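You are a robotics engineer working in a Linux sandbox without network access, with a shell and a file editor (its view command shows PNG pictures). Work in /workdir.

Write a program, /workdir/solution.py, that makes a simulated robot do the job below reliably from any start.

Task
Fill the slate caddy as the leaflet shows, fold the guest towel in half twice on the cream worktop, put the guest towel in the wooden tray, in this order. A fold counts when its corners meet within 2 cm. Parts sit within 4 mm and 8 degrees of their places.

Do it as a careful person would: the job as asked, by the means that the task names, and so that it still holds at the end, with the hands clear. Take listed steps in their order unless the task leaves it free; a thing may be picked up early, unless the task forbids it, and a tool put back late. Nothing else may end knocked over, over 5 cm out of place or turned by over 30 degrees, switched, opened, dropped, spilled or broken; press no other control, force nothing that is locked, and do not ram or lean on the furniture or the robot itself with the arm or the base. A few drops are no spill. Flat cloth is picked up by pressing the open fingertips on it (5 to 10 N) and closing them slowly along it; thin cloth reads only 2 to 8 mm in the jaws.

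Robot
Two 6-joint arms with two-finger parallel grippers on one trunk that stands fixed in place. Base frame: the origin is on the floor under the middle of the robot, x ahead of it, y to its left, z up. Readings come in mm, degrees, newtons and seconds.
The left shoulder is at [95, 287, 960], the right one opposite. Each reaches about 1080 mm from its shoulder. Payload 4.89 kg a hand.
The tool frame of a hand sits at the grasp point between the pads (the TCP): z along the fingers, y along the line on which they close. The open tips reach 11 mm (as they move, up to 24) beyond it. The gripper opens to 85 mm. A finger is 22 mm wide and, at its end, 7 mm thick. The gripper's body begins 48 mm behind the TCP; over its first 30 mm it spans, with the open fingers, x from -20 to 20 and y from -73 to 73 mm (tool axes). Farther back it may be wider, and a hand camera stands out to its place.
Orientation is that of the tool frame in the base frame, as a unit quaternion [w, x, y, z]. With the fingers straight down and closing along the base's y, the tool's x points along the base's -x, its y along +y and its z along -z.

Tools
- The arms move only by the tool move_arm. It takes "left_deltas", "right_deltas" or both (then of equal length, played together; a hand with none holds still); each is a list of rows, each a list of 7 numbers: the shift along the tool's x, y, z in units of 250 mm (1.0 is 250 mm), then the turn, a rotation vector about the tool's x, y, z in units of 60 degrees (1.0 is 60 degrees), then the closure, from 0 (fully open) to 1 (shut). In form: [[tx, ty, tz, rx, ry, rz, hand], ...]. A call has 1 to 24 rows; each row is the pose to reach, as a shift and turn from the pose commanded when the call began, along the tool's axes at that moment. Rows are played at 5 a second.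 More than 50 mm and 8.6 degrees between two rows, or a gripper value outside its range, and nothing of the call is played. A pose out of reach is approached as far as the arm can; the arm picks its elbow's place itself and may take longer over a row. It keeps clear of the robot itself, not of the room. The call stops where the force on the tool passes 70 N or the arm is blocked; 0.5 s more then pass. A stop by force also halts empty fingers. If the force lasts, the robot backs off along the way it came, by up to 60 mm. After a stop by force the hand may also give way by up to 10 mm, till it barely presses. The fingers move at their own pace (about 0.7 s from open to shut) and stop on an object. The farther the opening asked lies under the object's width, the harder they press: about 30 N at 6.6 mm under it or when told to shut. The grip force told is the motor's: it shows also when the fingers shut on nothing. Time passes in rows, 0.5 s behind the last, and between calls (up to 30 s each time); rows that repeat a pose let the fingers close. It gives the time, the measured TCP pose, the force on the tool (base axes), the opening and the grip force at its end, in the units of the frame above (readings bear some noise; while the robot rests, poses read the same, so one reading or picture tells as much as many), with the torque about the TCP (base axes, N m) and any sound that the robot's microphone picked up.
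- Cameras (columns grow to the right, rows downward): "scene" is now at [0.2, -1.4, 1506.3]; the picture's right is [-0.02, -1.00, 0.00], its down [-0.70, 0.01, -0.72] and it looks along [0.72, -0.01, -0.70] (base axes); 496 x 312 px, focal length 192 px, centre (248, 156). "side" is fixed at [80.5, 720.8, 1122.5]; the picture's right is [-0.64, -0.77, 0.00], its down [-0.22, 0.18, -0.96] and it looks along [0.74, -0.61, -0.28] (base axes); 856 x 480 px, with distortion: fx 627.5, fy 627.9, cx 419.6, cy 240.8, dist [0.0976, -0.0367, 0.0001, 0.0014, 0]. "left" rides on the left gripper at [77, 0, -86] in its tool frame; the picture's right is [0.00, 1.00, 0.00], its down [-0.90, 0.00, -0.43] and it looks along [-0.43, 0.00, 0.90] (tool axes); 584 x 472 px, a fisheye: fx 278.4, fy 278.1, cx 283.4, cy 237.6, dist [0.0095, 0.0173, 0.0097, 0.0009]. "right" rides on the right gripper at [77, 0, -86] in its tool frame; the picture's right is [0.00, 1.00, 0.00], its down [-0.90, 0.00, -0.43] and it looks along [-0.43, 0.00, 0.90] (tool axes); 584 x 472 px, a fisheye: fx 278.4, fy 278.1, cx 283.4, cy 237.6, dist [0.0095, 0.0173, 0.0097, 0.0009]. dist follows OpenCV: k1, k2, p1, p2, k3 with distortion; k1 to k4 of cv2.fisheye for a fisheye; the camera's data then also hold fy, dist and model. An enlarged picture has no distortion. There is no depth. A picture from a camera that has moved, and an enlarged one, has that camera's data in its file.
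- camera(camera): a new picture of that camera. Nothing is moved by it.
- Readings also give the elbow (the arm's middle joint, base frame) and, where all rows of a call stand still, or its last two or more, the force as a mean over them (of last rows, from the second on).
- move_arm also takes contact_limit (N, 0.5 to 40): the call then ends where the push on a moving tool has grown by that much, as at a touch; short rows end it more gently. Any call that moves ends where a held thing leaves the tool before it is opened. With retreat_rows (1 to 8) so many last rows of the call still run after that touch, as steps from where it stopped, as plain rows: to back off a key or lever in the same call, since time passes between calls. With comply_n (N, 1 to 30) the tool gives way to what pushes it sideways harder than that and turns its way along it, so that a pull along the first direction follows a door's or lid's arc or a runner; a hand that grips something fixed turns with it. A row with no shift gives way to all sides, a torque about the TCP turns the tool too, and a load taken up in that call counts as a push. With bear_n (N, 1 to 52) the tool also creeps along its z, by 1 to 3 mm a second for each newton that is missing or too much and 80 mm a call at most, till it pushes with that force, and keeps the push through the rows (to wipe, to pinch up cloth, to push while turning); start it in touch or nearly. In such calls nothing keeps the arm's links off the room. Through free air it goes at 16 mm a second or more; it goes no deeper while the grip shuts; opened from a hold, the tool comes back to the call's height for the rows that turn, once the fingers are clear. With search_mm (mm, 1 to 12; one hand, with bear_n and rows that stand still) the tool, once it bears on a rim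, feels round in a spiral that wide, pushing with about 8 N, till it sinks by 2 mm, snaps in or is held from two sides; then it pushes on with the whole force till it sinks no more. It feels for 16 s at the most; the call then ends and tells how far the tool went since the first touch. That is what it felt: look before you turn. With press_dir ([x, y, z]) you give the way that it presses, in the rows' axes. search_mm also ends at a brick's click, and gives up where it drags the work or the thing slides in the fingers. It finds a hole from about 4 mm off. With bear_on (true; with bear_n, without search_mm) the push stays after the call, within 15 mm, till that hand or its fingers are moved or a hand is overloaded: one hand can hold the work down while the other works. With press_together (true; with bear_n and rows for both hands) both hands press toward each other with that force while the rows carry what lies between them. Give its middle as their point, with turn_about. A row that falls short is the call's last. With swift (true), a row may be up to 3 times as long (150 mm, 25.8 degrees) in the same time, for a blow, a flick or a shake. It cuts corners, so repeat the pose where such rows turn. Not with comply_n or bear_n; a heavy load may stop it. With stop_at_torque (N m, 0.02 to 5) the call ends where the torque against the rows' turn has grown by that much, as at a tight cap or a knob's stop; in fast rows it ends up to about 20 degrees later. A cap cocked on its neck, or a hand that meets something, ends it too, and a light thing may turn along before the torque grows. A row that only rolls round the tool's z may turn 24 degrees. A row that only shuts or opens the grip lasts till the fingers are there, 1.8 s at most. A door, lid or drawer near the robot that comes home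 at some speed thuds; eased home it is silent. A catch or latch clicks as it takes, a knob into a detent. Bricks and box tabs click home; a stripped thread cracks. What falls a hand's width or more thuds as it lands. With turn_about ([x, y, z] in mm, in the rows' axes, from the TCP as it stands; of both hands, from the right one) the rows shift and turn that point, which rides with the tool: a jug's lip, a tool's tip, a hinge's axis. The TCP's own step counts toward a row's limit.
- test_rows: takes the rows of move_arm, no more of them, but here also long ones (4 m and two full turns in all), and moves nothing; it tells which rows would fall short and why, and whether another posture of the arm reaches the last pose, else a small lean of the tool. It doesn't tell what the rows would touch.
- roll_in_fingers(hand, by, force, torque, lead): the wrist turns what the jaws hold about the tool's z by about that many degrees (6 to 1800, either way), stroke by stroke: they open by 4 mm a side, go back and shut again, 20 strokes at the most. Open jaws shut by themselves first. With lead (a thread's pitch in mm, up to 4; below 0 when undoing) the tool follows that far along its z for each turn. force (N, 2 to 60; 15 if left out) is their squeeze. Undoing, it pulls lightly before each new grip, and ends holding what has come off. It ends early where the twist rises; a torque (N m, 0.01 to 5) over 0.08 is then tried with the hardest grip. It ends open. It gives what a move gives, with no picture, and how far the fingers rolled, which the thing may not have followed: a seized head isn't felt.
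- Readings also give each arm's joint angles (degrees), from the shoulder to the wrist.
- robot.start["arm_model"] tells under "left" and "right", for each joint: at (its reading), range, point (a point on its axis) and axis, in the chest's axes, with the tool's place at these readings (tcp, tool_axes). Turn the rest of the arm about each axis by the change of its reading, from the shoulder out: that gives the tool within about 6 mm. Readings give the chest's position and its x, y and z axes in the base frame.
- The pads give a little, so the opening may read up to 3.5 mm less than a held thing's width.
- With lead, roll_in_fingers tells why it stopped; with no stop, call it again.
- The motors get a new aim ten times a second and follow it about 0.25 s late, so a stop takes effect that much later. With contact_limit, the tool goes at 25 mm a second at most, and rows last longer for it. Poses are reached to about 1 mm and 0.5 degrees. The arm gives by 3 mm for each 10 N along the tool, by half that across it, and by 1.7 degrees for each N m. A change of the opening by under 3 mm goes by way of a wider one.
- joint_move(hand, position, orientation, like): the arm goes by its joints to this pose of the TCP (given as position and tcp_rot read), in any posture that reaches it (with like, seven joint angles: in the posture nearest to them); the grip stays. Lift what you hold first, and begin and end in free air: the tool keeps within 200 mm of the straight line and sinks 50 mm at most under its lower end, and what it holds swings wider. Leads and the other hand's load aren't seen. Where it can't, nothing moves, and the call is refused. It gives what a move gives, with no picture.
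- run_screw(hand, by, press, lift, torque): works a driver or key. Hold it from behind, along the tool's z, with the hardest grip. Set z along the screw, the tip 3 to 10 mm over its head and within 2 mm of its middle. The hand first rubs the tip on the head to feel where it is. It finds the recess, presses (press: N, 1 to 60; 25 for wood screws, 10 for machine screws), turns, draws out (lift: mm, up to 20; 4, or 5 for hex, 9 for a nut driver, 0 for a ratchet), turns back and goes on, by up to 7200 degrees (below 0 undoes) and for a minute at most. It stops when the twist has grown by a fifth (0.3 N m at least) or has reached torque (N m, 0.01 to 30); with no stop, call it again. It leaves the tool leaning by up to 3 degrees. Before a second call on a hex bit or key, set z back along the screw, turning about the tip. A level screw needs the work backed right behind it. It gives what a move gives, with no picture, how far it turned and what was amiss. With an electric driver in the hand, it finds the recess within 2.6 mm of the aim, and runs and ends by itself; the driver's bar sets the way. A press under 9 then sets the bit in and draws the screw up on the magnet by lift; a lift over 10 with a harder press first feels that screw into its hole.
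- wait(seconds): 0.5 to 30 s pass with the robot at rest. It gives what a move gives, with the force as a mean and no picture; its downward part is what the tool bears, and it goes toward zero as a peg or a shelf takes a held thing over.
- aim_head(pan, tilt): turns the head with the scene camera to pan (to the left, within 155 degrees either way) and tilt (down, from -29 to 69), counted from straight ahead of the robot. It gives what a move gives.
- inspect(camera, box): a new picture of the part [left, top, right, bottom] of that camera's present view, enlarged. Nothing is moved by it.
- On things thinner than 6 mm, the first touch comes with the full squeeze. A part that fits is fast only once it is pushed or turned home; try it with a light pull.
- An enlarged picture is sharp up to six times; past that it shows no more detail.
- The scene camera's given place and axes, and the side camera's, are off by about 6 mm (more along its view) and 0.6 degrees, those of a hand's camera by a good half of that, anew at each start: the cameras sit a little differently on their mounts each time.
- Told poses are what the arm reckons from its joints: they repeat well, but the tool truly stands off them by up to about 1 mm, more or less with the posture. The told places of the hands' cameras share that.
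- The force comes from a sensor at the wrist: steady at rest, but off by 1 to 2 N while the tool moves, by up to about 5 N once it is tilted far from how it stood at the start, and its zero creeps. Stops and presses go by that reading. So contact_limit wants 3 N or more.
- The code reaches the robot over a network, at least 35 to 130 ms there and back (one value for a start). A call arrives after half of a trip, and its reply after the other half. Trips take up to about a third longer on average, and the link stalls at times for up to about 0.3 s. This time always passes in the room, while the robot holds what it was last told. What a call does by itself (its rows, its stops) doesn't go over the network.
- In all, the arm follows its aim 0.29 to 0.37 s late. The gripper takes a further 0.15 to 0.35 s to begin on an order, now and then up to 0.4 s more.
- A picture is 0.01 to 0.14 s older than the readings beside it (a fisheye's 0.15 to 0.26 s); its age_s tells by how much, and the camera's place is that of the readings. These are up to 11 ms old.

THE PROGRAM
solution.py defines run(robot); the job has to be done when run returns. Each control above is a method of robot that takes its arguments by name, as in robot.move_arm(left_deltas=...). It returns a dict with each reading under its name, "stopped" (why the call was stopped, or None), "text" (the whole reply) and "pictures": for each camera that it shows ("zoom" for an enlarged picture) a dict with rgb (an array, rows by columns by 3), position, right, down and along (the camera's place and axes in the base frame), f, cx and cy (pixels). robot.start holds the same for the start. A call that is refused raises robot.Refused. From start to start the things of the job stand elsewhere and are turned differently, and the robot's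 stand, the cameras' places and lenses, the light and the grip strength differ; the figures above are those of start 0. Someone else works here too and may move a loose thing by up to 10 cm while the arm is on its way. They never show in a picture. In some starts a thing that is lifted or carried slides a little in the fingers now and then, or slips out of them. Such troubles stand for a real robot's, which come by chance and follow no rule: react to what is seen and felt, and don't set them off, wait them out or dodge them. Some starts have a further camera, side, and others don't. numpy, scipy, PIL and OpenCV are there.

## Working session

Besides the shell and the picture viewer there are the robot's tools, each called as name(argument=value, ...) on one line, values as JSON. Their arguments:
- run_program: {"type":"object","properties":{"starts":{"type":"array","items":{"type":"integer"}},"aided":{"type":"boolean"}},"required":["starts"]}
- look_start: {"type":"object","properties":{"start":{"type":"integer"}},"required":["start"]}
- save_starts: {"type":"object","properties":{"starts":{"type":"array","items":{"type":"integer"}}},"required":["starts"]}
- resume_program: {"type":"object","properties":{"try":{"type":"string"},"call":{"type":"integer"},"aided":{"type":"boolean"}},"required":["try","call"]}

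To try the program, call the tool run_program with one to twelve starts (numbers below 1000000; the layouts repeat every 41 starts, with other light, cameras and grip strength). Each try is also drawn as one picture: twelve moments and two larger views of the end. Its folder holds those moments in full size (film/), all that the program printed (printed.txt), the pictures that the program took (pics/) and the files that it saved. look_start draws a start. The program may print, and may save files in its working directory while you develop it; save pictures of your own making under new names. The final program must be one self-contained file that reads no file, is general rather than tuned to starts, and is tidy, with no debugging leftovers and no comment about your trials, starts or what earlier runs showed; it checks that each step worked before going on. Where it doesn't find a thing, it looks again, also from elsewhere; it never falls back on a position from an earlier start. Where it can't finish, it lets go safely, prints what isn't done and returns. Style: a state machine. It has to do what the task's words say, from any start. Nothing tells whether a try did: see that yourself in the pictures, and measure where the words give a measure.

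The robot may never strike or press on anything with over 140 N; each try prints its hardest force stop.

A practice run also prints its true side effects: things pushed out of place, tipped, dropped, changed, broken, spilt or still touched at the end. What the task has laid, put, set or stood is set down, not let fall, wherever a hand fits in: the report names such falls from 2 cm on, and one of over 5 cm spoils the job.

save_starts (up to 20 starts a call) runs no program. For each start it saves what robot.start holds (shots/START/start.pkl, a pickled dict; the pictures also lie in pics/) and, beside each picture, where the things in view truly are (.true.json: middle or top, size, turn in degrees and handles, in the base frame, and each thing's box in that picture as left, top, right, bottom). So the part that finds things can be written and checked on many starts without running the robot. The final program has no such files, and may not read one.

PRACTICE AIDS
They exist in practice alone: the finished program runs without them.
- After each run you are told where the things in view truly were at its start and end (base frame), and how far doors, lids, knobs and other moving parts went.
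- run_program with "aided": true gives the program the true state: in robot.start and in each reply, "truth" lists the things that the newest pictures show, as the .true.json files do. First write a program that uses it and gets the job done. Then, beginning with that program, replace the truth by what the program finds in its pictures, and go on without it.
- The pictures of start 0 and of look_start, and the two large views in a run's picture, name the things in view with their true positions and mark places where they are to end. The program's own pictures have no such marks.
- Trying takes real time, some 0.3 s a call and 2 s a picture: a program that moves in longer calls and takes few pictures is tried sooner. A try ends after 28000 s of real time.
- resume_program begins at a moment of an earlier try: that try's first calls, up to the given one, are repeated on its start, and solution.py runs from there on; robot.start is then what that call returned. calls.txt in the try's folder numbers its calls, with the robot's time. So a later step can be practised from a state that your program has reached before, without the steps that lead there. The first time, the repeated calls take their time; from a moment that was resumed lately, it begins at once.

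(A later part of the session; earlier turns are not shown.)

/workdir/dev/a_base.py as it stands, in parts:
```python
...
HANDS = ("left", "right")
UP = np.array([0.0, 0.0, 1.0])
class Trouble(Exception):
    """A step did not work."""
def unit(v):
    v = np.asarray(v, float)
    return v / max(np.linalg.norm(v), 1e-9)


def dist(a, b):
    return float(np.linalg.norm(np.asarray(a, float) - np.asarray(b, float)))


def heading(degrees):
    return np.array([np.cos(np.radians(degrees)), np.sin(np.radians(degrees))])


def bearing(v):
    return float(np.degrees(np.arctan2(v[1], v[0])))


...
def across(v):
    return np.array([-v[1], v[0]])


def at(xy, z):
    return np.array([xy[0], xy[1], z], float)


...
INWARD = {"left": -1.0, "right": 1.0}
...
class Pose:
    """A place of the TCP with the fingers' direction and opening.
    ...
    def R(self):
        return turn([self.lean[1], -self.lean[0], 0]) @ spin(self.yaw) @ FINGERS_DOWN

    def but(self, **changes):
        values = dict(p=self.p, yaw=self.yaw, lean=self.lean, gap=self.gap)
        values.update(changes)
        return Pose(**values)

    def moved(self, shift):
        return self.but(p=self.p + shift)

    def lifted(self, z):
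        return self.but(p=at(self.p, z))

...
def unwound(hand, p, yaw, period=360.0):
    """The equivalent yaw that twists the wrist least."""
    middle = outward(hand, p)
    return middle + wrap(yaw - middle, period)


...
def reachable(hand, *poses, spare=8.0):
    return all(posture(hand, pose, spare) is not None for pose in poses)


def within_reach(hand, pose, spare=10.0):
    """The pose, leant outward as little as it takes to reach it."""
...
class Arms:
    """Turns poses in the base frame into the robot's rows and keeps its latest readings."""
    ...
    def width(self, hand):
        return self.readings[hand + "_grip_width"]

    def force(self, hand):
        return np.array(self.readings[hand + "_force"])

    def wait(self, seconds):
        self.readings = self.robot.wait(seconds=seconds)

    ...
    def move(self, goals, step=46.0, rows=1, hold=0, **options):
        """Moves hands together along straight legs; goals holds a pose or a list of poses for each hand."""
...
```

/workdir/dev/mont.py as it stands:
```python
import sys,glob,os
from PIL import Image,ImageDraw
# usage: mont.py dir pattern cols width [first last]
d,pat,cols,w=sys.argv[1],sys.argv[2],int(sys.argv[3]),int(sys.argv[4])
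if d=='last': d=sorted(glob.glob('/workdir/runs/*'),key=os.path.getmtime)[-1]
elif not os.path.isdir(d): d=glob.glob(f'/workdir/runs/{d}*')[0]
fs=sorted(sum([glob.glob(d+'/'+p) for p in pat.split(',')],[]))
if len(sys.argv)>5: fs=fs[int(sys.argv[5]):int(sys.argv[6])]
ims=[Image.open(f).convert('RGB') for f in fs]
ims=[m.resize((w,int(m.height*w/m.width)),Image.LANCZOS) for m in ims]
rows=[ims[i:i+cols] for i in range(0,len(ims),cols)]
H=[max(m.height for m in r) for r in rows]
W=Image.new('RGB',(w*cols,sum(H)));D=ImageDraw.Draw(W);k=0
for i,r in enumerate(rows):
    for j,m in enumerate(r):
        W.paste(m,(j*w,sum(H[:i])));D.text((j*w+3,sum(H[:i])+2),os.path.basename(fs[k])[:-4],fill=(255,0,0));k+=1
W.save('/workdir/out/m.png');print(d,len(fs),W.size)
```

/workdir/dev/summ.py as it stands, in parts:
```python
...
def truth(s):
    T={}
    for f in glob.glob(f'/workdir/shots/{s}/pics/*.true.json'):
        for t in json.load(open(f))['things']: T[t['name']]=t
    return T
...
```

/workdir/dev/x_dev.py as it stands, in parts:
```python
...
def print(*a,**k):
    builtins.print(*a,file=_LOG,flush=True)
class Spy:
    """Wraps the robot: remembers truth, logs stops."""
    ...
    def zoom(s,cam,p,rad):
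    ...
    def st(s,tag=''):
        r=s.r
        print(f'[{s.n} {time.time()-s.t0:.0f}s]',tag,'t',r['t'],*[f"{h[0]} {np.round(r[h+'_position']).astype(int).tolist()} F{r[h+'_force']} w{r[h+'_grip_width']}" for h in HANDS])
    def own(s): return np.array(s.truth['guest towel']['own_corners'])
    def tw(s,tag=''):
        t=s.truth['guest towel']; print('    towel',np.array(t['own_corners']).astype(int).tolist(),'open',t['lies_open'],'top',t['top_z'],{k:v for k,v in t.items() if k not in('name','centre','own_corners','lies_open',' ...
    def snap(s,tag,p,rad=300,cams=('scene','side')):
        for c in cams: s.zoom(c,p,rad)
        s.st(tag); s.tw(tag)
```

View /workdir/out/m.png

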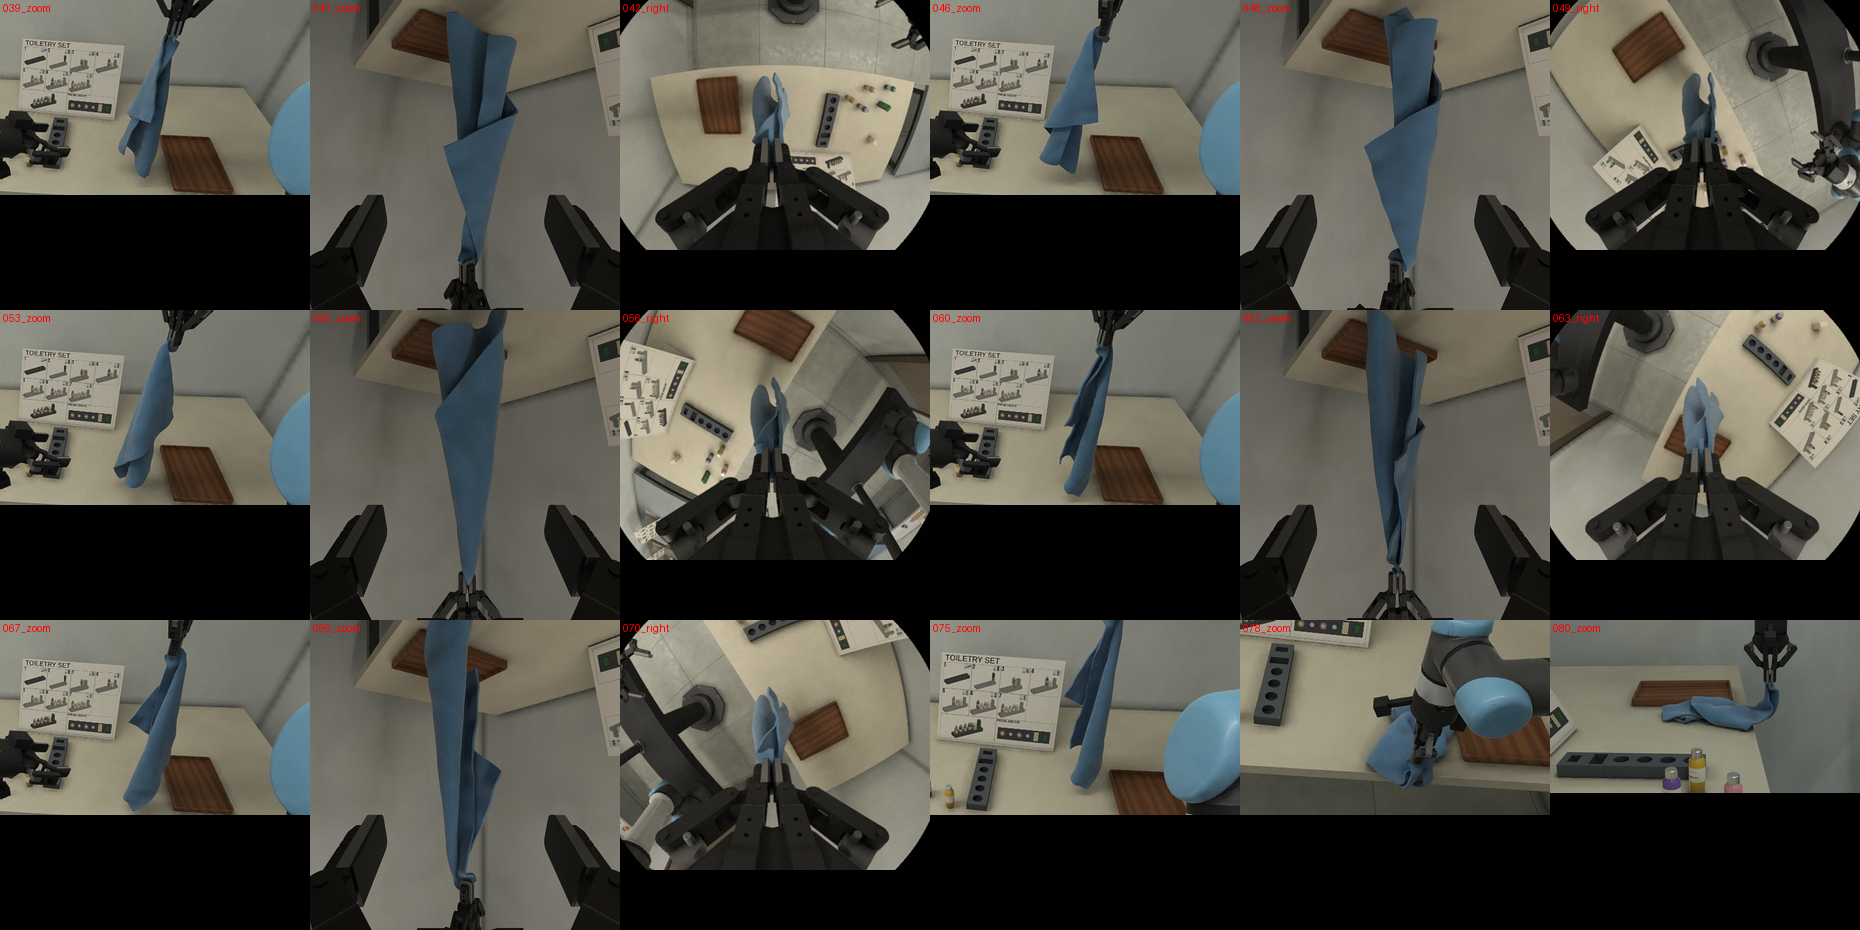

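```bash
cd /workdir
cat > dev/e5.py <<'E'
def pinch(A,S,hand,xy,closing,gap=40,press=7,z0=785,yaw=None):
    if yaw is None: yaw=unwound(hand,xy,bearing(closing)-90,180)
    top=within_reach(hand,Pose(at(xy,860),yaw,gap=gap))
    A.move({hand:[top,top.lifted(z0)]})
    A.move({hand:top.lifted(750)},contact_limit=4)
    A.move({hand:A.aim[hand].but(gap=0)},rows=4,bear_n=press); S.st('pinch')
    A.move({hand:A.aim[hand].moved(UP*30)}); S.st('up')
def stretch(A,S,maxd,step=8,F=2.0):
    while True:
        l,r=A.aim['left'],A.aim['right']; d=unit(l.p-r.p)
        f=(A.force('right')-A.force('left'))@d/2
        if f>F or dist(l.p,r.p)>maxd: break
        A.move({'left':l.moved(d*step),'right':r.moved(-d*step)},hold=2)
    S.st(f'stretched {dist(l.p,r.p):.0f} {f:.1f}')
def run(robot):
    S=Spy(robot); A=Arms(S)
    A.move({'left':Pose([500,450,1100]),'right':Pose([550,-350,1100])})
    S.camera(camera='scene')
    tray=S.truth['towel tray']['top']; X=tray[0]-165; Y=tray[1]+95+185
    C=S.own(); m=np.array(S.truth['guest towel']['centre'])
    d=unit((m-C[2])[:2])
    pinch(A,S,'right',C[2][:2]+d*14,across(d),gap=50,z0=800)
    H=within_reach('right',Pose([X+60,Y-60,1260],0,gap=0)); print(H.lean)
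    hd=-65
    V=Pose([X-30,Y+200,1060],hd,heading(hd)*70); print(reachable('left',V))
    A.move({'right':[Pose([X+130,Y-30,1000],0,gap=0),H],'left':[A.aim['left'],V]})
    A.wait(1); S.camera(camera='scene')
    C=S.own(); a=bearing(C[1]-H.p)
    yaw=unwound('right',H.p,hd+180-a)
    A.move({'right':H.but(yaw=yaw)},rows=12); A.wait(2)
    S.snap('turned',[X+50,Y-50,1080],400,('scene',)); S.zoom('left',S.own()[1],150)
    c=S.own()[1]
    G=Pose(c+UP*14,hd,heading(hd)*70,gap=60); z=G.R[:,2]; G=G.moved(-z*0)
    A.move({'left':[G.moved(-z*80),G]},step=30)
    A.move({'left':G.but(gap=0)}); S.snap('airgrasp',c,150,('scene',))
    def both(x,z,w): return {'left':within_reach('left',Pose([x,Y+w,z],-90,gap=0)),'right':within_reach('right',Pose([x,Y-w,z],yaw,gap=0))}
    A.move(both(X+60,1190,100),step=25)
    stretch(A,S,320,6)
    S.snap('hanging flat',[X+80,Y,950],400)
    w=dist(A.aim['left'].p,A.aim['right'].p)/2-4
    A.move(both(X-60,1190,w)); A.move(both(X-60,880,w))
    S.snap('front',[X,Y,780],330,('side',))
    A.move(both(X+60,810,w),step=25); A.move(both(X+260,785,w),step=25)
    S.snap('down',[X+130,Y,780],330)
    A.move({h:A.aim[h].but(gap=40) for h in HANDS})
    A.move({h:[A.aim[h].moved([0,-INWARD[h]*30,40]),Pose([X-50,Y-INWARD[h]*330,1050],0)] for h in HANDS})
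    S.snap('released',[X+130,Y,780],330)
E
cat dev/a_base.py dev/x_dev.py dev/e5.py > solution.py
cat > dev/mm.sh <<'E'
#!/bin/bash
# mm.sh runprefix pattern cols width [first last] : stacked montage of all runs with that prefix
p=$1; shift; i=0; rm -f /workdir/out/part_*.png
for d in /workdir/runs/${p}*; do python3 /workdir/dev/mont.py $d "$@" >/dev/null && cp /workdir/out/m.png /workdir/out/part_$(printf %02d $i).png && echo -n "$(basename $d) "; i=$((i+1)); done
python3 -c "
from PIL import Image; import glob
I=[Image.open(f) for f in sorted(glob.glob('/workdir/out/part_*.png'))]
W=Image.new('RGB',(max(m.width for m in I),sum(m.height+4 for m in I)),(255,255,0));y=0
for m in I: W.paste(m,(0,y));y+=m.height+4
W.save('/workdir/out/m.png');print(W.size)"
E
chmod +x dev/mm.sh
```

```text
(no output)
```

run_program(starts=[3,9,13], aided=true)

```text
start 3: the program ran to its end; ended at 53 s after 34 calls; force stops 0; side effects: none; picture: runs/009_start3/film.png
truly, at the start (base frame, mm): slate caddy middle [844.0, 64.0, 753.0], turned -94.0 degrees; mini shampoo middle [722.0, 154.0, 780.0], turned 134.0 degrees; mini conditioner middle [760.0, 229.0, 780.0], turned 160.0 degrees; mini lotion middle [665.0, 252.0, 780.0], turned 143.0 degrees; mini shower gel middle [649.0, 387.0, 780.0], turned -124.0 degrees; guest soap middle [948.0, 362.0, 770.0], turned -130.0 degrees; dental kit middle [742.0, 360.0, 782.0], turned -39.0 degrees; guest towel middle [829.0, -149.0, 762.0], its own corners [[830.0, -58.0, 743.0], [794.0, -192.0, 743.0], [808.0, -278.0, 748.0], [888.0, -78.0, 744.0]], 26% lying open; cream worktop top [955.0, -100.0, 740.0], turned -90.0 degrees; towel tray top [770.0, -435.0, 746.0], turned -90.0 degrees; wooden tray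 middle [770.0, -435.0, 751.0], turned -90.0 degrees
truly, at the end (base frame, mm): slate caddy middle [844.0, 64.0, 753.0], turned -94.0 degrees; mini shampoo middle [722.0, 154.0, 780.0], turned 134.0 degrees; mini conditioner middle [760.0, 229.0, 780.0], turned 160.0 degrees; mini lotion middle [665.0, 252.0, 780.0], turned 143.0 degrees; mini shower gel middle [649.0, 387.0, 780.0], turned -124.0 degrees; guest soap middle [948.0, 362.0, 770.0], turned -130.0 degrees; dental kit middle [742.0, 360.0, 782.0], turned -39.0 degrees; guest towel middle [703.0, -176.0, 727.0], its own corners [[590.0, -43.0, 631.0], [894.0, -38.0, 743.0], [896.0, -308.0, 745.0], [596.0, -313.0, 641.0]], 76% lying open; cream worktop top [955.0, -100.0, 740.0], turned -90.0 degrees; towel tray top [770.0, -435.0, 746.0], turned -90.0 degrees; wooden tray middle [770.0, -435.0, 751.0], turned -90.0 degrees

start 9: the program ran to its end; ended at 60 s after 44 calls; force stops 0; side effects: none; picture: runs/009_start9/film.png
truly, at the start (base frame, mm): slate caddy middle [778.0, 229.0, 753.0], turned 88.0 degrees; mini shampoo middle [940.0, 436.0, 780.0], turned 70.0 degrees; mini conditioner middle [693.0, 522.0, 780.0], turned -79.0 degrees; mini lotion middle [776.0, 335.0, 780.0], turned -47.0 degrees; mini shower gel middle [834.0, 493.0, 780.0], turned 15.0 degrees; guest soap middle [670.0, 443.0, 770.0], turned -32.0 degrees; dental kit middle [681.0, 317.0, 782.0], turned 142.0 degrees; guest towel middle [789.0, -63.0, 761.0], its own corners [[842.0, 8.0, 743.0], [734.0, -73.0, 743.0], [695.0, -152.0, 749.0], [874.0, -42.0, 744.0]], 26% lying open; cream worktop top [955.0, 0.0, 740.0], turned -90.0 degrees; towel tray top [770.0, -335.0, 746.0],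 turned -90.0 degrees; wooden tray middle [770.0, -335.0, 751.0], turned -90.0 degrees
truly, at the end (base frame, mm): slate caddy middle [778.0, 229.0, 753.0], turned 88.0 degrees; mini shampoo middle [940.0, 436.0, 780.0], turned 70.0 degrees; mini conditioner middle [693.0, 522.0, 780.0], turned -79.0 degrees; mini lotion middle [776.0, 335.0, 780.0], turned -47.0 degrees; mini shower gel middle [834.0, 493.0, 780.0], turned 15.0 degrees; guest soap middle [670.0, 443.0, 770.0], turned -32.0 degrees; dental kit middle [681.0, 317.0, 782.0], turned 142.0 degrees; guest towel middle [664.0, -193.0, 727.0], its own corners [[593.0, -201.0, 561.0], [670.0, -104.0, 743.0], [896.0, -182.0, 766.0], [574.0, -121.0, 671.0]], 30% lying open; cream worktop top [955.0, 0.0, 740.0], turned -90.0 degrees; towel tray top [770.0, -335.0, 746.0], turned -90.0 degrees; wooden tray middle [770.0, -335.0, 751.0], turned -90.0 degrees

start 13: the program ran to its end; ended at 47 s after 33 calls; force stops 0; side effects: none; picture: runs/009_start13/film.png
truly, at the start (base frame, mm): slate caddy middle [780.0, 352.0, 753.0], turned -94.0 degrees; mini shampoo middle [806.0, 435.0, 780.0], turned -40.0 degrees; mini conditioner middle [724.0, 449.0, 780.0], turned 7.0 degrees; mini lotion middle [728.0, 503.0, 780.0], turned 7.0 degrees; mini shower gel middle [880.0, 542.0, 780.0], turned 170.0 degrees; guest soap middle [804.0, 658.0, 770.0], turned -169.0 degrees; dental kit middle [847.0, 195.0, 782.0], turned 20.0 degrees; guest towel middle [815.0, 99.0, 761.0], its own corners [[824.0, 208.0, 743.0], [772.0, 65.0, 743.0], [773.0, -31.0, 743.0], [879.0, 164.0, 743.0]], 27% lying open; cream worktop top [955.0, 100.0, 740.0], turned -90.0 degrees; towel tray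 top [770.0, -235.0, 746.0], turned -90.0 degrees; wooden tray middle [770.0, -235.0, 751.0], turned -90.0 degrees
truly, at the end (base frame, mm): slate caddy middle [780.0, 352.0, 753.0], turned -94.0 degrees; mini shampoo middle [806.0, 435.0, 780.0], turned -40.0 degrees; mini conditioner middle [724.0, 449.0, 780.0], turned 7.0 degrees; mini lotion middle [728.0, 503.0, 780.0], turned 7.0 degrees; mini shower gel middle [880.0, 542.0, 780.0], turned 170.0 degrees; guest soap middle [804.0, 658.0, 770.0], turned -169.0 degrees; dental kit middle [846.0, 195.0, 782.0], turned 13.0 degrees; guest towel middle [694.0, 42.0, 725.0], its own corners [[588.0, 189.0, 634.0], [897.0, 153.0, 743.0], [878.0, -48.0, 751.0], [528.0, -22.0, 640.0]], 66% lying open; cream worktop top [955.0, 100.0, 740.0], turned -90.0 degrees; towel tray top [770.0, -235.0, 746.0], turned -90.0 degrees; wooden tray middle [770.0, -235.0, 751.0], turned -90.0 degrees
```

```bash
cd /workdir; for d in runs/009*; do tail -12 $d/log.txt | cut -c1-130; done; dev/mm.sh 009 'pics/*zoom.png' 5 370
```

```text
    towel [[599, -49, 751], [670, 66, 1029], [675, 2, 1235], [693, 3, 836]] open 0.1 top 1246.0 
[18 42s] airgrasp t 29.3 l [669, 63, 1044] F[3.0, 3.1, 2.0] w3.3 r [666, -15, 1257] F[0.5, -0.1, -0.8] w3.3
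    towel [[603, -46, 750], [667, 69, 1031], [675, 2, 1235], [692, 12, 838]] open 0.1 top 1246.0 
[19 47s] stretched 200 3.2 t 32.1 l [664, 144, 1191] F[0.4, -3.3, -0.8] w3.0 r [665, -54, 1187] F[0.6, 3.1, 0.9] w3.3
[22 50s] hanging flat t 32.1 l [664, 144, 1191] F[0.4, -3.3, -0.8] w3.0 r [665, -54, 1187] F[0.6, 3.1, 0.9] w3.3
    towel [[665, 195, 775], [664, 158, 1192], [674, -37, 1164], [613, -69, 769]] open 0.08 top 1192.0 
[25 57s] front t 36.0 l [544, 141, 880] F[0.8, 0.1, -0.5] w3.0 r [545, -51, 877] F[0.3, 0.0, 0.2] w3.3
    towel [[496, 187, 467], [544, 155, 882], [554, -34, 854], [479, -72, 460]] open 0.11 top 882.0 
[29 67s] down t 40.5 l [864, 140, 785] F[0.2, 0.3, 0.0] w3.0 r [865, -51, 782] F[-0.4, -0.3, 0.0] w3.3
    towel [[595, 189, 636], [865, 155, 787], [874, -34, 759], [528, -18, 642]] open 0.62 top 787.0 
[33 74s] released t 46.5 l [554, 375, 1050] F[0.6, -0.1, 0.1] w85.1 r [555, -285, 1047] F[-0.1, -0.2, -0.1] w85.1
    towel [[588, 189, 634], [897, 153, 743], [878, -48, 751], [528, -22, 640]] open 0.66 top 758.0 
    towel [[630, -255, 759], [633, -146, 1037], [658, -203, 1234], [721, -200, 845]] open 0.1 top 1255.0 
[18 52s] airgrasp t 34.0 l [630, -145, 1051] F[0.8, -0.5, -1.2] w3.1 r [667, -216, 1257] F[-0.1, -0.1, -0.4] w3.9
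    towel [[628, -251, 759], [630, -146, 1038], [658, -203, 1234], [706, -199, 844]] open 0.09 top 1255.0 
[20 60s] stretched 212 2.4 t 38.3 l [665, -49, 1190] F[0.1, -2.5, -0.2] w2.7 r [666, -261, 1187] F[-0.5, 2.2, -0.3] w3.9
[23 62s] hanging flat t 38.3 l [665, -49, 1190] F[0.1, -2.5, -0.2] w2.7 r [666, -261, 1187] F[-0.5, 2.2, -0.3] w3.9
    towel [[653, -27, 766], [665, -37, 1184], [657, -248, 1163], [687, -295, 773]] open 0.07 top 1184.0 
[26 69s] front t 42.1 l [545, -54, 881] F[0.0, -0.2, -0.4] w2.7 r [545, -257, 878] F[0.2, -0.1, 0.1] w3.9
    towel [[502, -30, 460], [545, -41, 875], [536, -243, 855], [534, -298, 464]] open 0.11 top 875.0 
[30 80s] down t 46.8 l [864, -53, 785] F[-0.4, -0.2, -0.6] w2.7 r [864, -256, 781] F[-0.2, 0.0, 0.2] w3.9
    towel [[594, -44, 633], [865, -41, 779], [855, -243, 758], [592, -313, 641]] open 0.72 top 779.0 
[34 87s] released t 52.4 l [554, 175, 1050] F[0.0, -0.1, 0.5] w85.0 r [555, -485, 1047] F[0.1, -0.1, -0.3] w85.0
    towel [[590, -43, 631], [894, -38, 743], [896, -308, 745], [596, -313, 641]] open 0.76 top 748.0 
    towel [[710, -140, 765], [735, -62, 1020], [664, -120, 1237], [676, -21, 861]] open 0.11 top 1246.0 
[18 44s] airgrasp t 27.6 l [733, -56, 1033] F[0.8, 2.2, -2.4] w0.0 r [667, -114, 1257] F[0.2, -0.3, -0.7] w2.8
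    towel [[731, -120, 766], [722, -67, 1017], [664, -120, 1237], [658, -38, 859]] open 0.11 top 1246.0 
[30 72s] stretched 332 -0.2 t 44.8 l [666, 112, 1189] F[0.0, 0.4, 0.0] w0.0 r [666, -220, 1186] F[0.1, 0.0, -0.4] w2.8
[33 74s] hanging flat t 44.8 l [666, 112, 1189] F[0.0, 0.4, 0.0] w0.0 r [666, -220, 1186] F[0.1, 0.0, -0.4] w2.8
    towel [[721, -150, 743], [683, -134, 948], [664, -226, 1167], [605, -165, 791]] open 0.1 top 1176.0 
[36 84s] front t 50.3 l [546, 108, 879] F[0.5, 1.2, -0.4] w0.0 r [544, -216, 877] F[0.0, -0.1, -0.6] w2.8
    towel [[603, -245, 386], [611, -159, 641], [542, -222, 858], [552, -135, 479]] open 0.12 top 867.0 
[40 94s] down t 54.9 l [866, 110, 784] F[0.3, 0.7, -0.2] w0.0 r [864, -216, 780] F[-0.6, -0.1, 0.1] w2.8
    towel [[585, -200, 563], [676, -106, 743], [861, -222, 761], [566, -123, 676]] open 0.29 top 770.0 
[44 101s] released t 60.1 l [556, 276, 1049] F[1.1, 1.2, -0.4] w84.7 r [556, -384, 1047] F[0.3, 0.0, 0.0] w85.0
    towel [[593, -201, 561], [670, -104, 743], [896, -182, 766], [574, -121, 671]] open 0.3 top 768.0 
009_start13 009_start3 009_start9 (1850, 1818)
```

View /workdir/out/m.png

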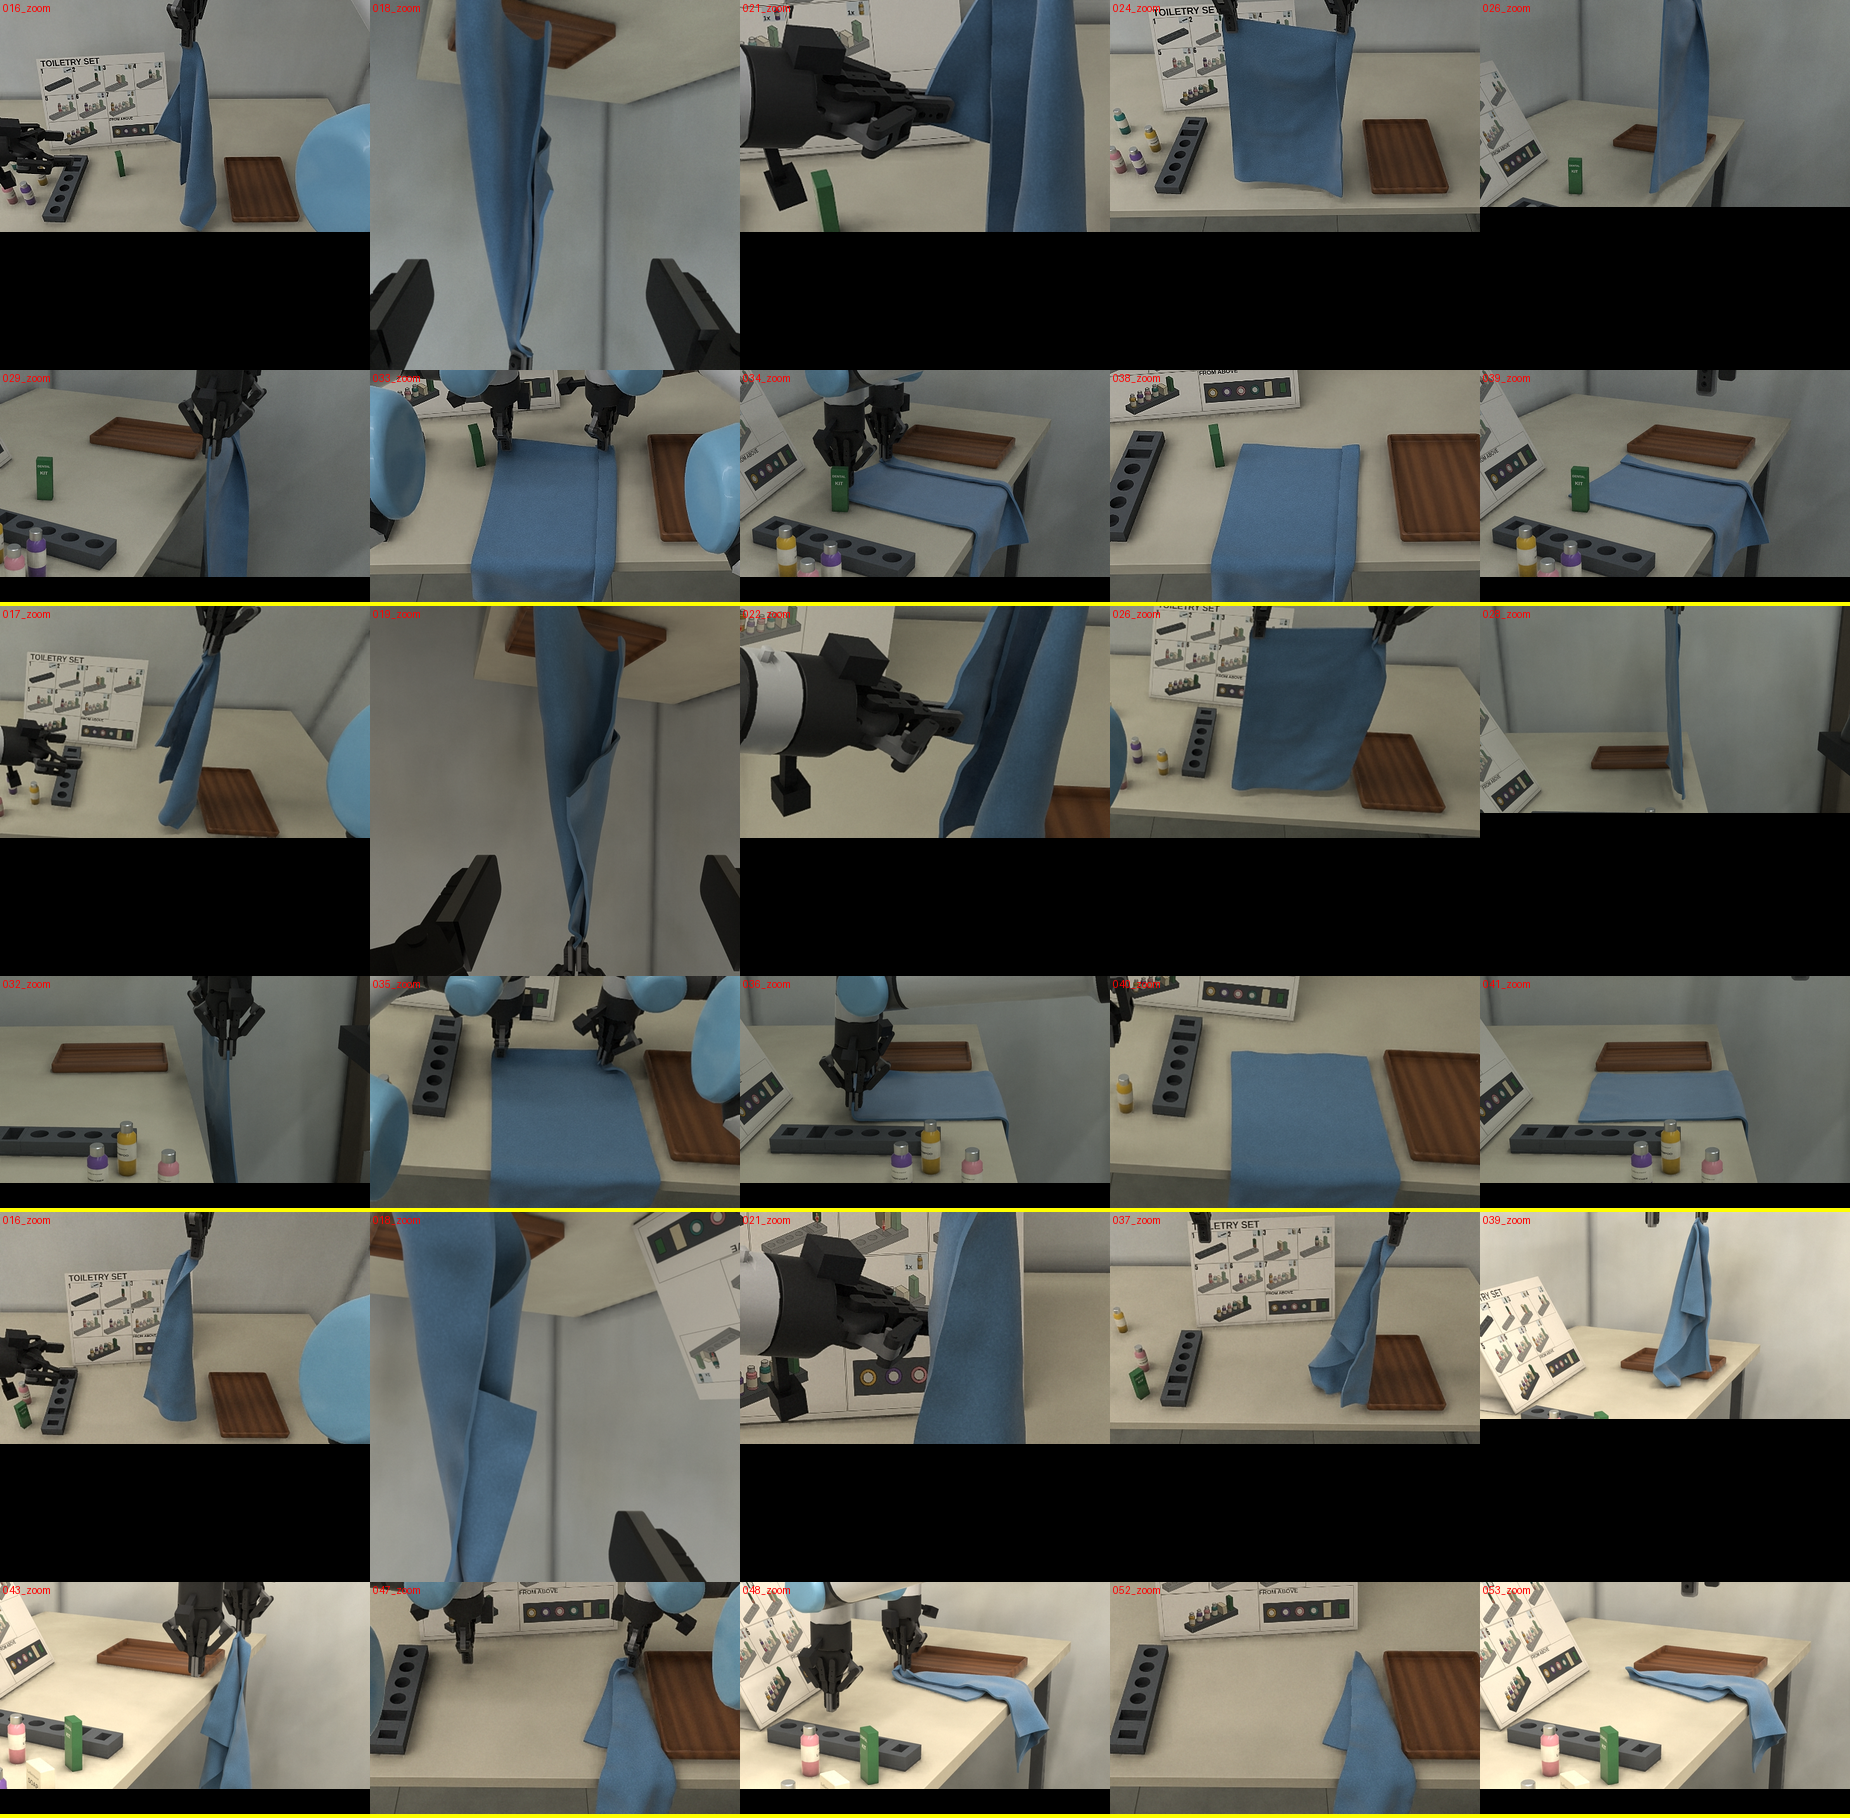

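```bash
cd /workdir
cat > dev/x_fold.py <<'E'
def pinch2(A,S,spots,gap=30,press=7,z0=780,rows=4):
    tops={h:P.but(gap=gap).lifted(830) for h,P in spots.items()}
    A.move({h:[t,t.lifted(z0)] for h,t in tops.items()})
    for h in tops:
        A.move({h:tops[h].lifted(750)},contact_limit=4)
        A.move({h:A.aim[h].but(gap=0)},rows=rows,bear_n=press); S.st('pinch')
        A.move({h:tops[h].lifted(A.aim[h].p[2]+8).but(gap=0)})
    S.st('up'); S.tw()
E
cat > dev/e6.py <<'E'
def run(robot):
    S=Spy(robot); A=Arms(S); X=605; Y=-150
    w=dist(A.aim['left'].p,A.aim['right'].p)/2-3; yr=A.aim['right'].yaw
    def both(x,z): return {'left':within_reach('left',Pose([x,Y+w,z],-90,gap=0)),'right':within_reach('right',Pose([x,Y-w,z],yr,gap=0))}
    def way(pts,**k): 
        L=[both(*p) for p in pts]; A.move({h:[q[h] for q in L] for h in HANDS},**k)
    way([(X,1190)]); A.wait(1)
    way([(X+10,1160),(X+90,1135),(X+150,1100),(X+260,985)],step=22); S.snap('half',[X+130,Y,850],330)
    way([(X+240,960),(X+150,890),(X+80,820),(X+45,785)],step=22); S.snap('down',[X+130,Y,780],330,('side',))
    A.move({h:A.aim[h].but(gap=40) for h in HANDS})
    A.move({h:[A.aim[h].moved([-20,-INWARD[h]*20,40]),Pose([X-50,Y-INWARD[h]*300,950],0)] for h in HANDS})
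    S.snap('released',[X+130,Y,760],280,('scene',))
    C=S.own(); l,r=C[1],C[2]; e=unit((l-r)[:2]); n=-across(e); yaw=bearing(n)
    print(yaw)
    ins,dep=14,9
    pinch2(A,S,{'left':Pose(at(l[:2]-e*ins+n*dep,800),yaw-90),'right':Pose(at(r[:2]+e*ins+n*dep,800),yaw+90)})
    A.move({h:A.aim[h].moved([10,0,50]) for h in HANDS})
    S.zoom('left',A.aim['left'].p-UP*25,60);S.zoom('right',A.aim['right'].p-UP*25,60);S.snap('lifted',[X+50,Y,780],200,('side',))
E
cat dev/a_base.py dev/x_dev.py dev/x_fold.py dev/e6.py > solution.py
```

```text
(no output)
```

resume_program(try="009_start3", call=22, aided=true)

```text
start 3: the program ran to its end; ended at 77 s after 25 calls; force stops 0; side effects: hk towel is still touched; picture: runs/010_start3/film.png
truly, at the start (base frame, mm): slate caddy middle [844.0, 64.0, 753.0], turned -94.0 degrees; mini shampoo middle [722.0, 154.0, 780.0], turned 134.0 degrees; mini conditioner middle [760.0, 229.0, 780.0], turned 160.0 degrees; mini lotion middle [665.0, 252.0, 780.0], turned 143.0 degrees; mini shower gel middle [649.0, 387.0, 780.0], turned -124.0 degrees; guest soap middle [948.0, 362.0, 770.0], turned -130.0 degrees; dental kit middle [742.0, 360.0, 782.0], turned -39.0 degrees; guest towel middle [829.0, -149.0, 762.0], its own corners [[830.0, -58.0, 743.0], [794.0, -192.0, 743.0], [808.0, -278.0, 748.0], [888.0, -78.0, 744.0]], 26% lying open; cream worktop top [955.0, -100.0, 740.0], turned -90.0 degrees; towel tray top [770.0, -435.0, 746.0], turned -90.0 degrees; wooden tray middle [770.0, -435.0, 751.0], turned -90.0 degrees
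truly, at the end (base frame, mm): slate caddy middle [844.0, 64.0, 753.0], turned -94.0 degrees; mini shampoo middle [722.0, 154.0, 780.0], turned 134.0 degrees; mini conditioner middle [760.0, 229.0, 780.0], turned 160.0 degrees; mini lotion middle [665.0, 252.0, 780.0], turned 143.0 degrees; mini shower gel middle [649.0, 387.0, 780.0], turned -124.0 degrees; guest soap middle [948.0, 362.0, 770.0], turned -130.0 degrees; dental kit middle [742.0, 360.0, 782.0], turned -39.0 degrees; guest towel middle [722.0, -165.0, 753.0], its own corners [[626.0, -23.0, 743.0], [642.0, -35.0, 805.0], [647.0, -264.0, 805.0], [625.0, -300.0, 743.0]], 49% lying open; cream worktop top [955.0, -100.0, 740.0], turned -90.0 degrees; towel tray top [770.0, -435.0, 746.0], turned -90.0 degrees; wooden tray middle [770.0, -435.0, 751.0], turned -90.0 degrees
```

```bash
cd /workdir; for d in runs/010*; do cat $d/log.txt | cut -c1-130; done; dev/mm.sh 010 'pics/*zoom.png' 4 400
```

```text
[7 29s] half t 45.7 l [865, -47, 986] F[-0.4, -0.1, -1.2] w2.7 r [865, -255, 985] F[-0.1, -0.1, -0.2] w3.9
    towel [[635, -26, 743], [866, -35, 978], [856, -241, 961], [641, -299, 743]] open 0.58 top 982.0 
[9 49s] down t 50.1 l [650, -47, 786] F[0.5, -0.4, 0.2] w2.7 r [649, -254, 785] F[0.1, -0.1, 0.6] w3.9
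    towel [[630, -26, 743], [650, -34, 780], [640, -241, 762], [636, -298, 743]] open 0.49 top 783.0 
[12 61s] released t 55.4 l [554, 150, 950] F[-0.1, 0.0, 0.1] w84.6 r [554, -450, 951] F[-0.1, 0.0, 0.1] w85.0
    towel [[630, -26, 743], [623, -36, 749], [629, -266, 749], [636, -298, 743]] open 0.49 top 773.0 
1.4943335912665376
[15 97s] pinch t 68.4 l [632, -50, 771] F[-1.9, -0.9, 6.6] w8.6 r [637, -253, 780] F[-0.1, -0.4, -0.2] w30.0
[18 117s] pinch t 73.8 l [632, -49, 777] F[0.9, -0.5, 1.8] w2.7 r [638, -252, 775] F[0.6, 1.0, 9.7] w5.9
[19 124s] up t 75.1 l [632, -49, 777] F[0.8, -0.4, 2.0] w2.7 r [637, -252, 779] F[0.8, 0.0, 2.5] w3.5
    towel [[626, -24, 742], [632, -35, 756], [636, -263, 756], [626, -300, 743]] open 0.49 top 766.0 
[25 137s] lifted t 76.3 l [643, -50, 826] F[0.1, -0.5, 0.0] w2.7 r [647, -253, 828] F[-0.2, 0.4, -0.2] w3.1
    towel [[626, -23, 743], [642, -35, 805], [647, -264, 805], [625, -300, 743]] open 0.49 top 815.0 
010_start3 (1600, 655)
```

View /workdir/out/m.png

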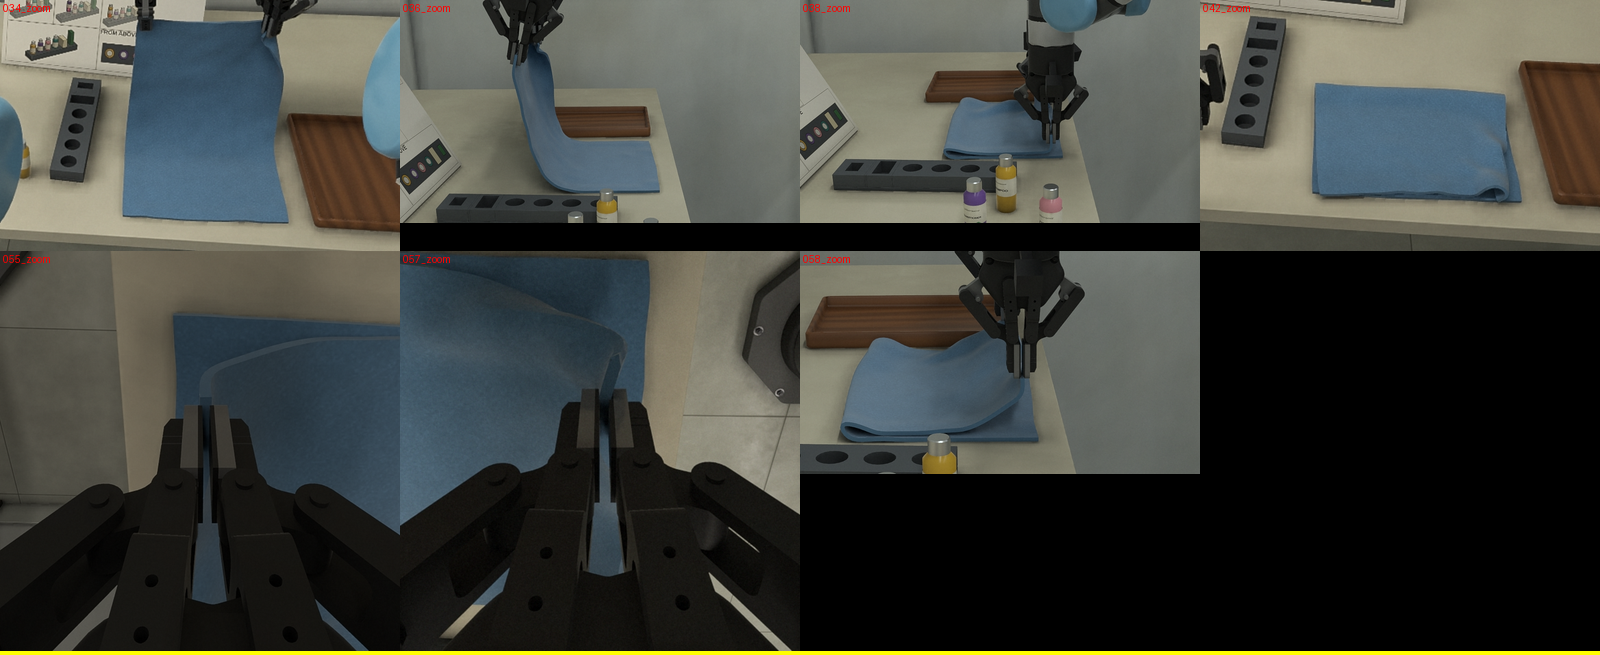

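```bash
cd /workdir
cat > dev/e7.py <<'E'
def pinch(A,S,hand,xy,closing,gap=40,press=7,z0=785,yaw=None):
    if yaw is None: yaw=unwound(hand,xy,bearing(closing)-90,180)
    top=within_reach(hand,Pose(at(xy,860),yaw,gap=gap))
    A.move({hand:[top,top.lifted(z0)]})
    A.move({hand:top.lifted(750)},contact_limit=4)
    A.move({hand:A.aim[hand].but(gap=0)},rows=3,bear_n=press); S.st('pinch')
    A.move({hand:A.aim[hand].moved(UP*30)}); S.st('up')
def stretch(A,S,maxd,step=8,F=2.0):
    while True:
        l,r=A.aim['left'],A.aim['right']; d=unit(l.p-r.p)
        f=(A.force('right')-A.force('left'))@d/2
        if f>F or dist(l.p,r.p)>maxd: break
        A.move({'left':l.moved(d*step),'right':r.moved(-d*step)},hold=2)
    S.st(f'stretched {dist(l.p,r.p):.0f} {f:.1f}')
DATA=[]
def rec(S,A,tag,holder,free,p):
    pics={'scene':S.zoom('scene',p+UP*20,330)}; c1=S.own()
    pics['hand']=S.zoom(free,p-UP*30,230); c2=S.own()
    DATA.append(dict(tag=tag,pics=pics,own=(c1,c2),holder=holder,aim={h:vars(A.aim[h]) for h in HANDS}))
    pickle.dump(DATA,open('scan.pkl','wb')); S.st(tag); S.tw()
def neighbour(A,S,holder,free,k,H,scan):
    s=-INWARD[free]; hd=-65*s
    V=Pose(at(H.p[:2]-heading(hd)*210,1075),hd,heading(hd)*68); print(reachable(free,V))
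    A.move({free:V}); A.wait(1); mid=H.p-UP*220
    y0=H.yaw
    for dy in scan:
        A.move({holder:H.but(yaw=y0+dy)},rows=7); A.wait(1); rec(S,A,f'scan {dy}',holder,free,mid)
    S.camera(camera='scene')
    for extra in (0,45,-45):
        a=bearing(S.own()[k]-H.p)
        yaw=unwound(holder,H.p,A.aim[holder].yaw+hd+180-a+extra)
        A.move({holder:H.but(yaw=yaw)},rows=12); A.wait(2); rec(S,A,'turned',holder,free,mid)
        c=S.own()[k]
        G=Pose(c+UP*12,hd,heading(hd)*72,gap=60); z=G.R[:,2]; G=G.moved(-z*4)
        A.move({free:[G.moved(-z*80),G]},step=30)
        A.move({free:G.but(gap=0)}); S.snap('airgrasp',c,150,('scene',))
        if A.width(free)>1.5: return
        A.move({free:[G,V]})
    raise Trouble('miss')
def run(robot):
    S=Spy(robot); A=Arms(S)
    A.move({'left':Pose([500,450,1100]),'right':Pose([550,-350,1100])})
    S.camera(camera='scene')
    tray=S.truth['towel tray']['top']; X=tray[0]-165; Y=tray[1]+95+190
    C=S.own(); m=np.array(S.truth['guest towel']['centre'])
    d=unit((m-C[2])[:2])
    pinch(A,S,'right',C[2][:2]+d*14,across(d),gap=50,z0=800)
    H=within_reach('right',Pose([X+60,Y-60,1270],0,gap=0))
    A.move({'right':[Pose([X+130,Y-30,1000],0,gap=0),H.but(yaw=-80)]})
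    neighbour(A,S,'right','left',1,H,(-80,-40,0,40,80))
    yr=A.aim['right'].yaw
    def both(x,z,w): return {'left':within_reach('left',Pose([x,Y+w,z],-90,gap=0)),'right':within_reach('right',Pose([x,Y-w,z],yr,gap=0))}
    A.move(both(X+60,1190,95),step=25); S.snap('hanging flat',[X+60,Y,1000],380,('scene',))
    H=Pose([X+60,max(Y+60,-40),1270],-90,gap=0); H=within_reach('left',H)
    A.move({'left':H,'right':Pose(H.p+[0,-130,-150],yr,(0,40),gap=0)},step=25)
    A.move({'right':A.aim['right'].but(gap=60)}); A.move({'right':A.aim['right'].moved([0,-80,40])})
    neighbour(A,S,'left','right',2,H,(-60,-30,0,30,60))
    yr=90
    A.move(both(X+60,1190,110),step=25)
    stretch(A,S,320,5,1.5)
    S.snap('hanging flat',[X+60,Y,1000],380,('scene',))
    w=dist(A.aim['left'].p,A.aim['right'].p)/2-2
    def way(pts,**k): 
        L=[both(*p,w) for p in pts]; A.move({h:[q[h] for q in L] for h in HANDS},**k)
    way([(X,1190)]); A.wait(1)
    way([(X+10,1160),(X+90,1135),(X+150,1100),(X+260,985)],step=22); S.snap('half',[X+130,Y,850],330,('scene',))
    C=S.own(); xe=(C[0][0]+C[3][0])/2; Y=(C[0][1]+C[3][1])/2
    way([(X+240,960),(X+150,890),(xe+55,820),(xe+20,783)],step=22); S.snap('down',[X+130,Y,780],330,('side',))
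    A.move({h:A.aim[h].but(gap=40) for h in HANDS})
    A.move({h:[A.aim[h].moved([-20,0,40]),Pose([X-50,Y-INWARD[h]*300,950],0)] for h in HANDS})
    S.snap('released',[X+130,Y,760],280,('scene',))
E
cat dev/a_base.py dev/x_dev.py dev/e7.py > solution.py
```

```text
(no output)
```

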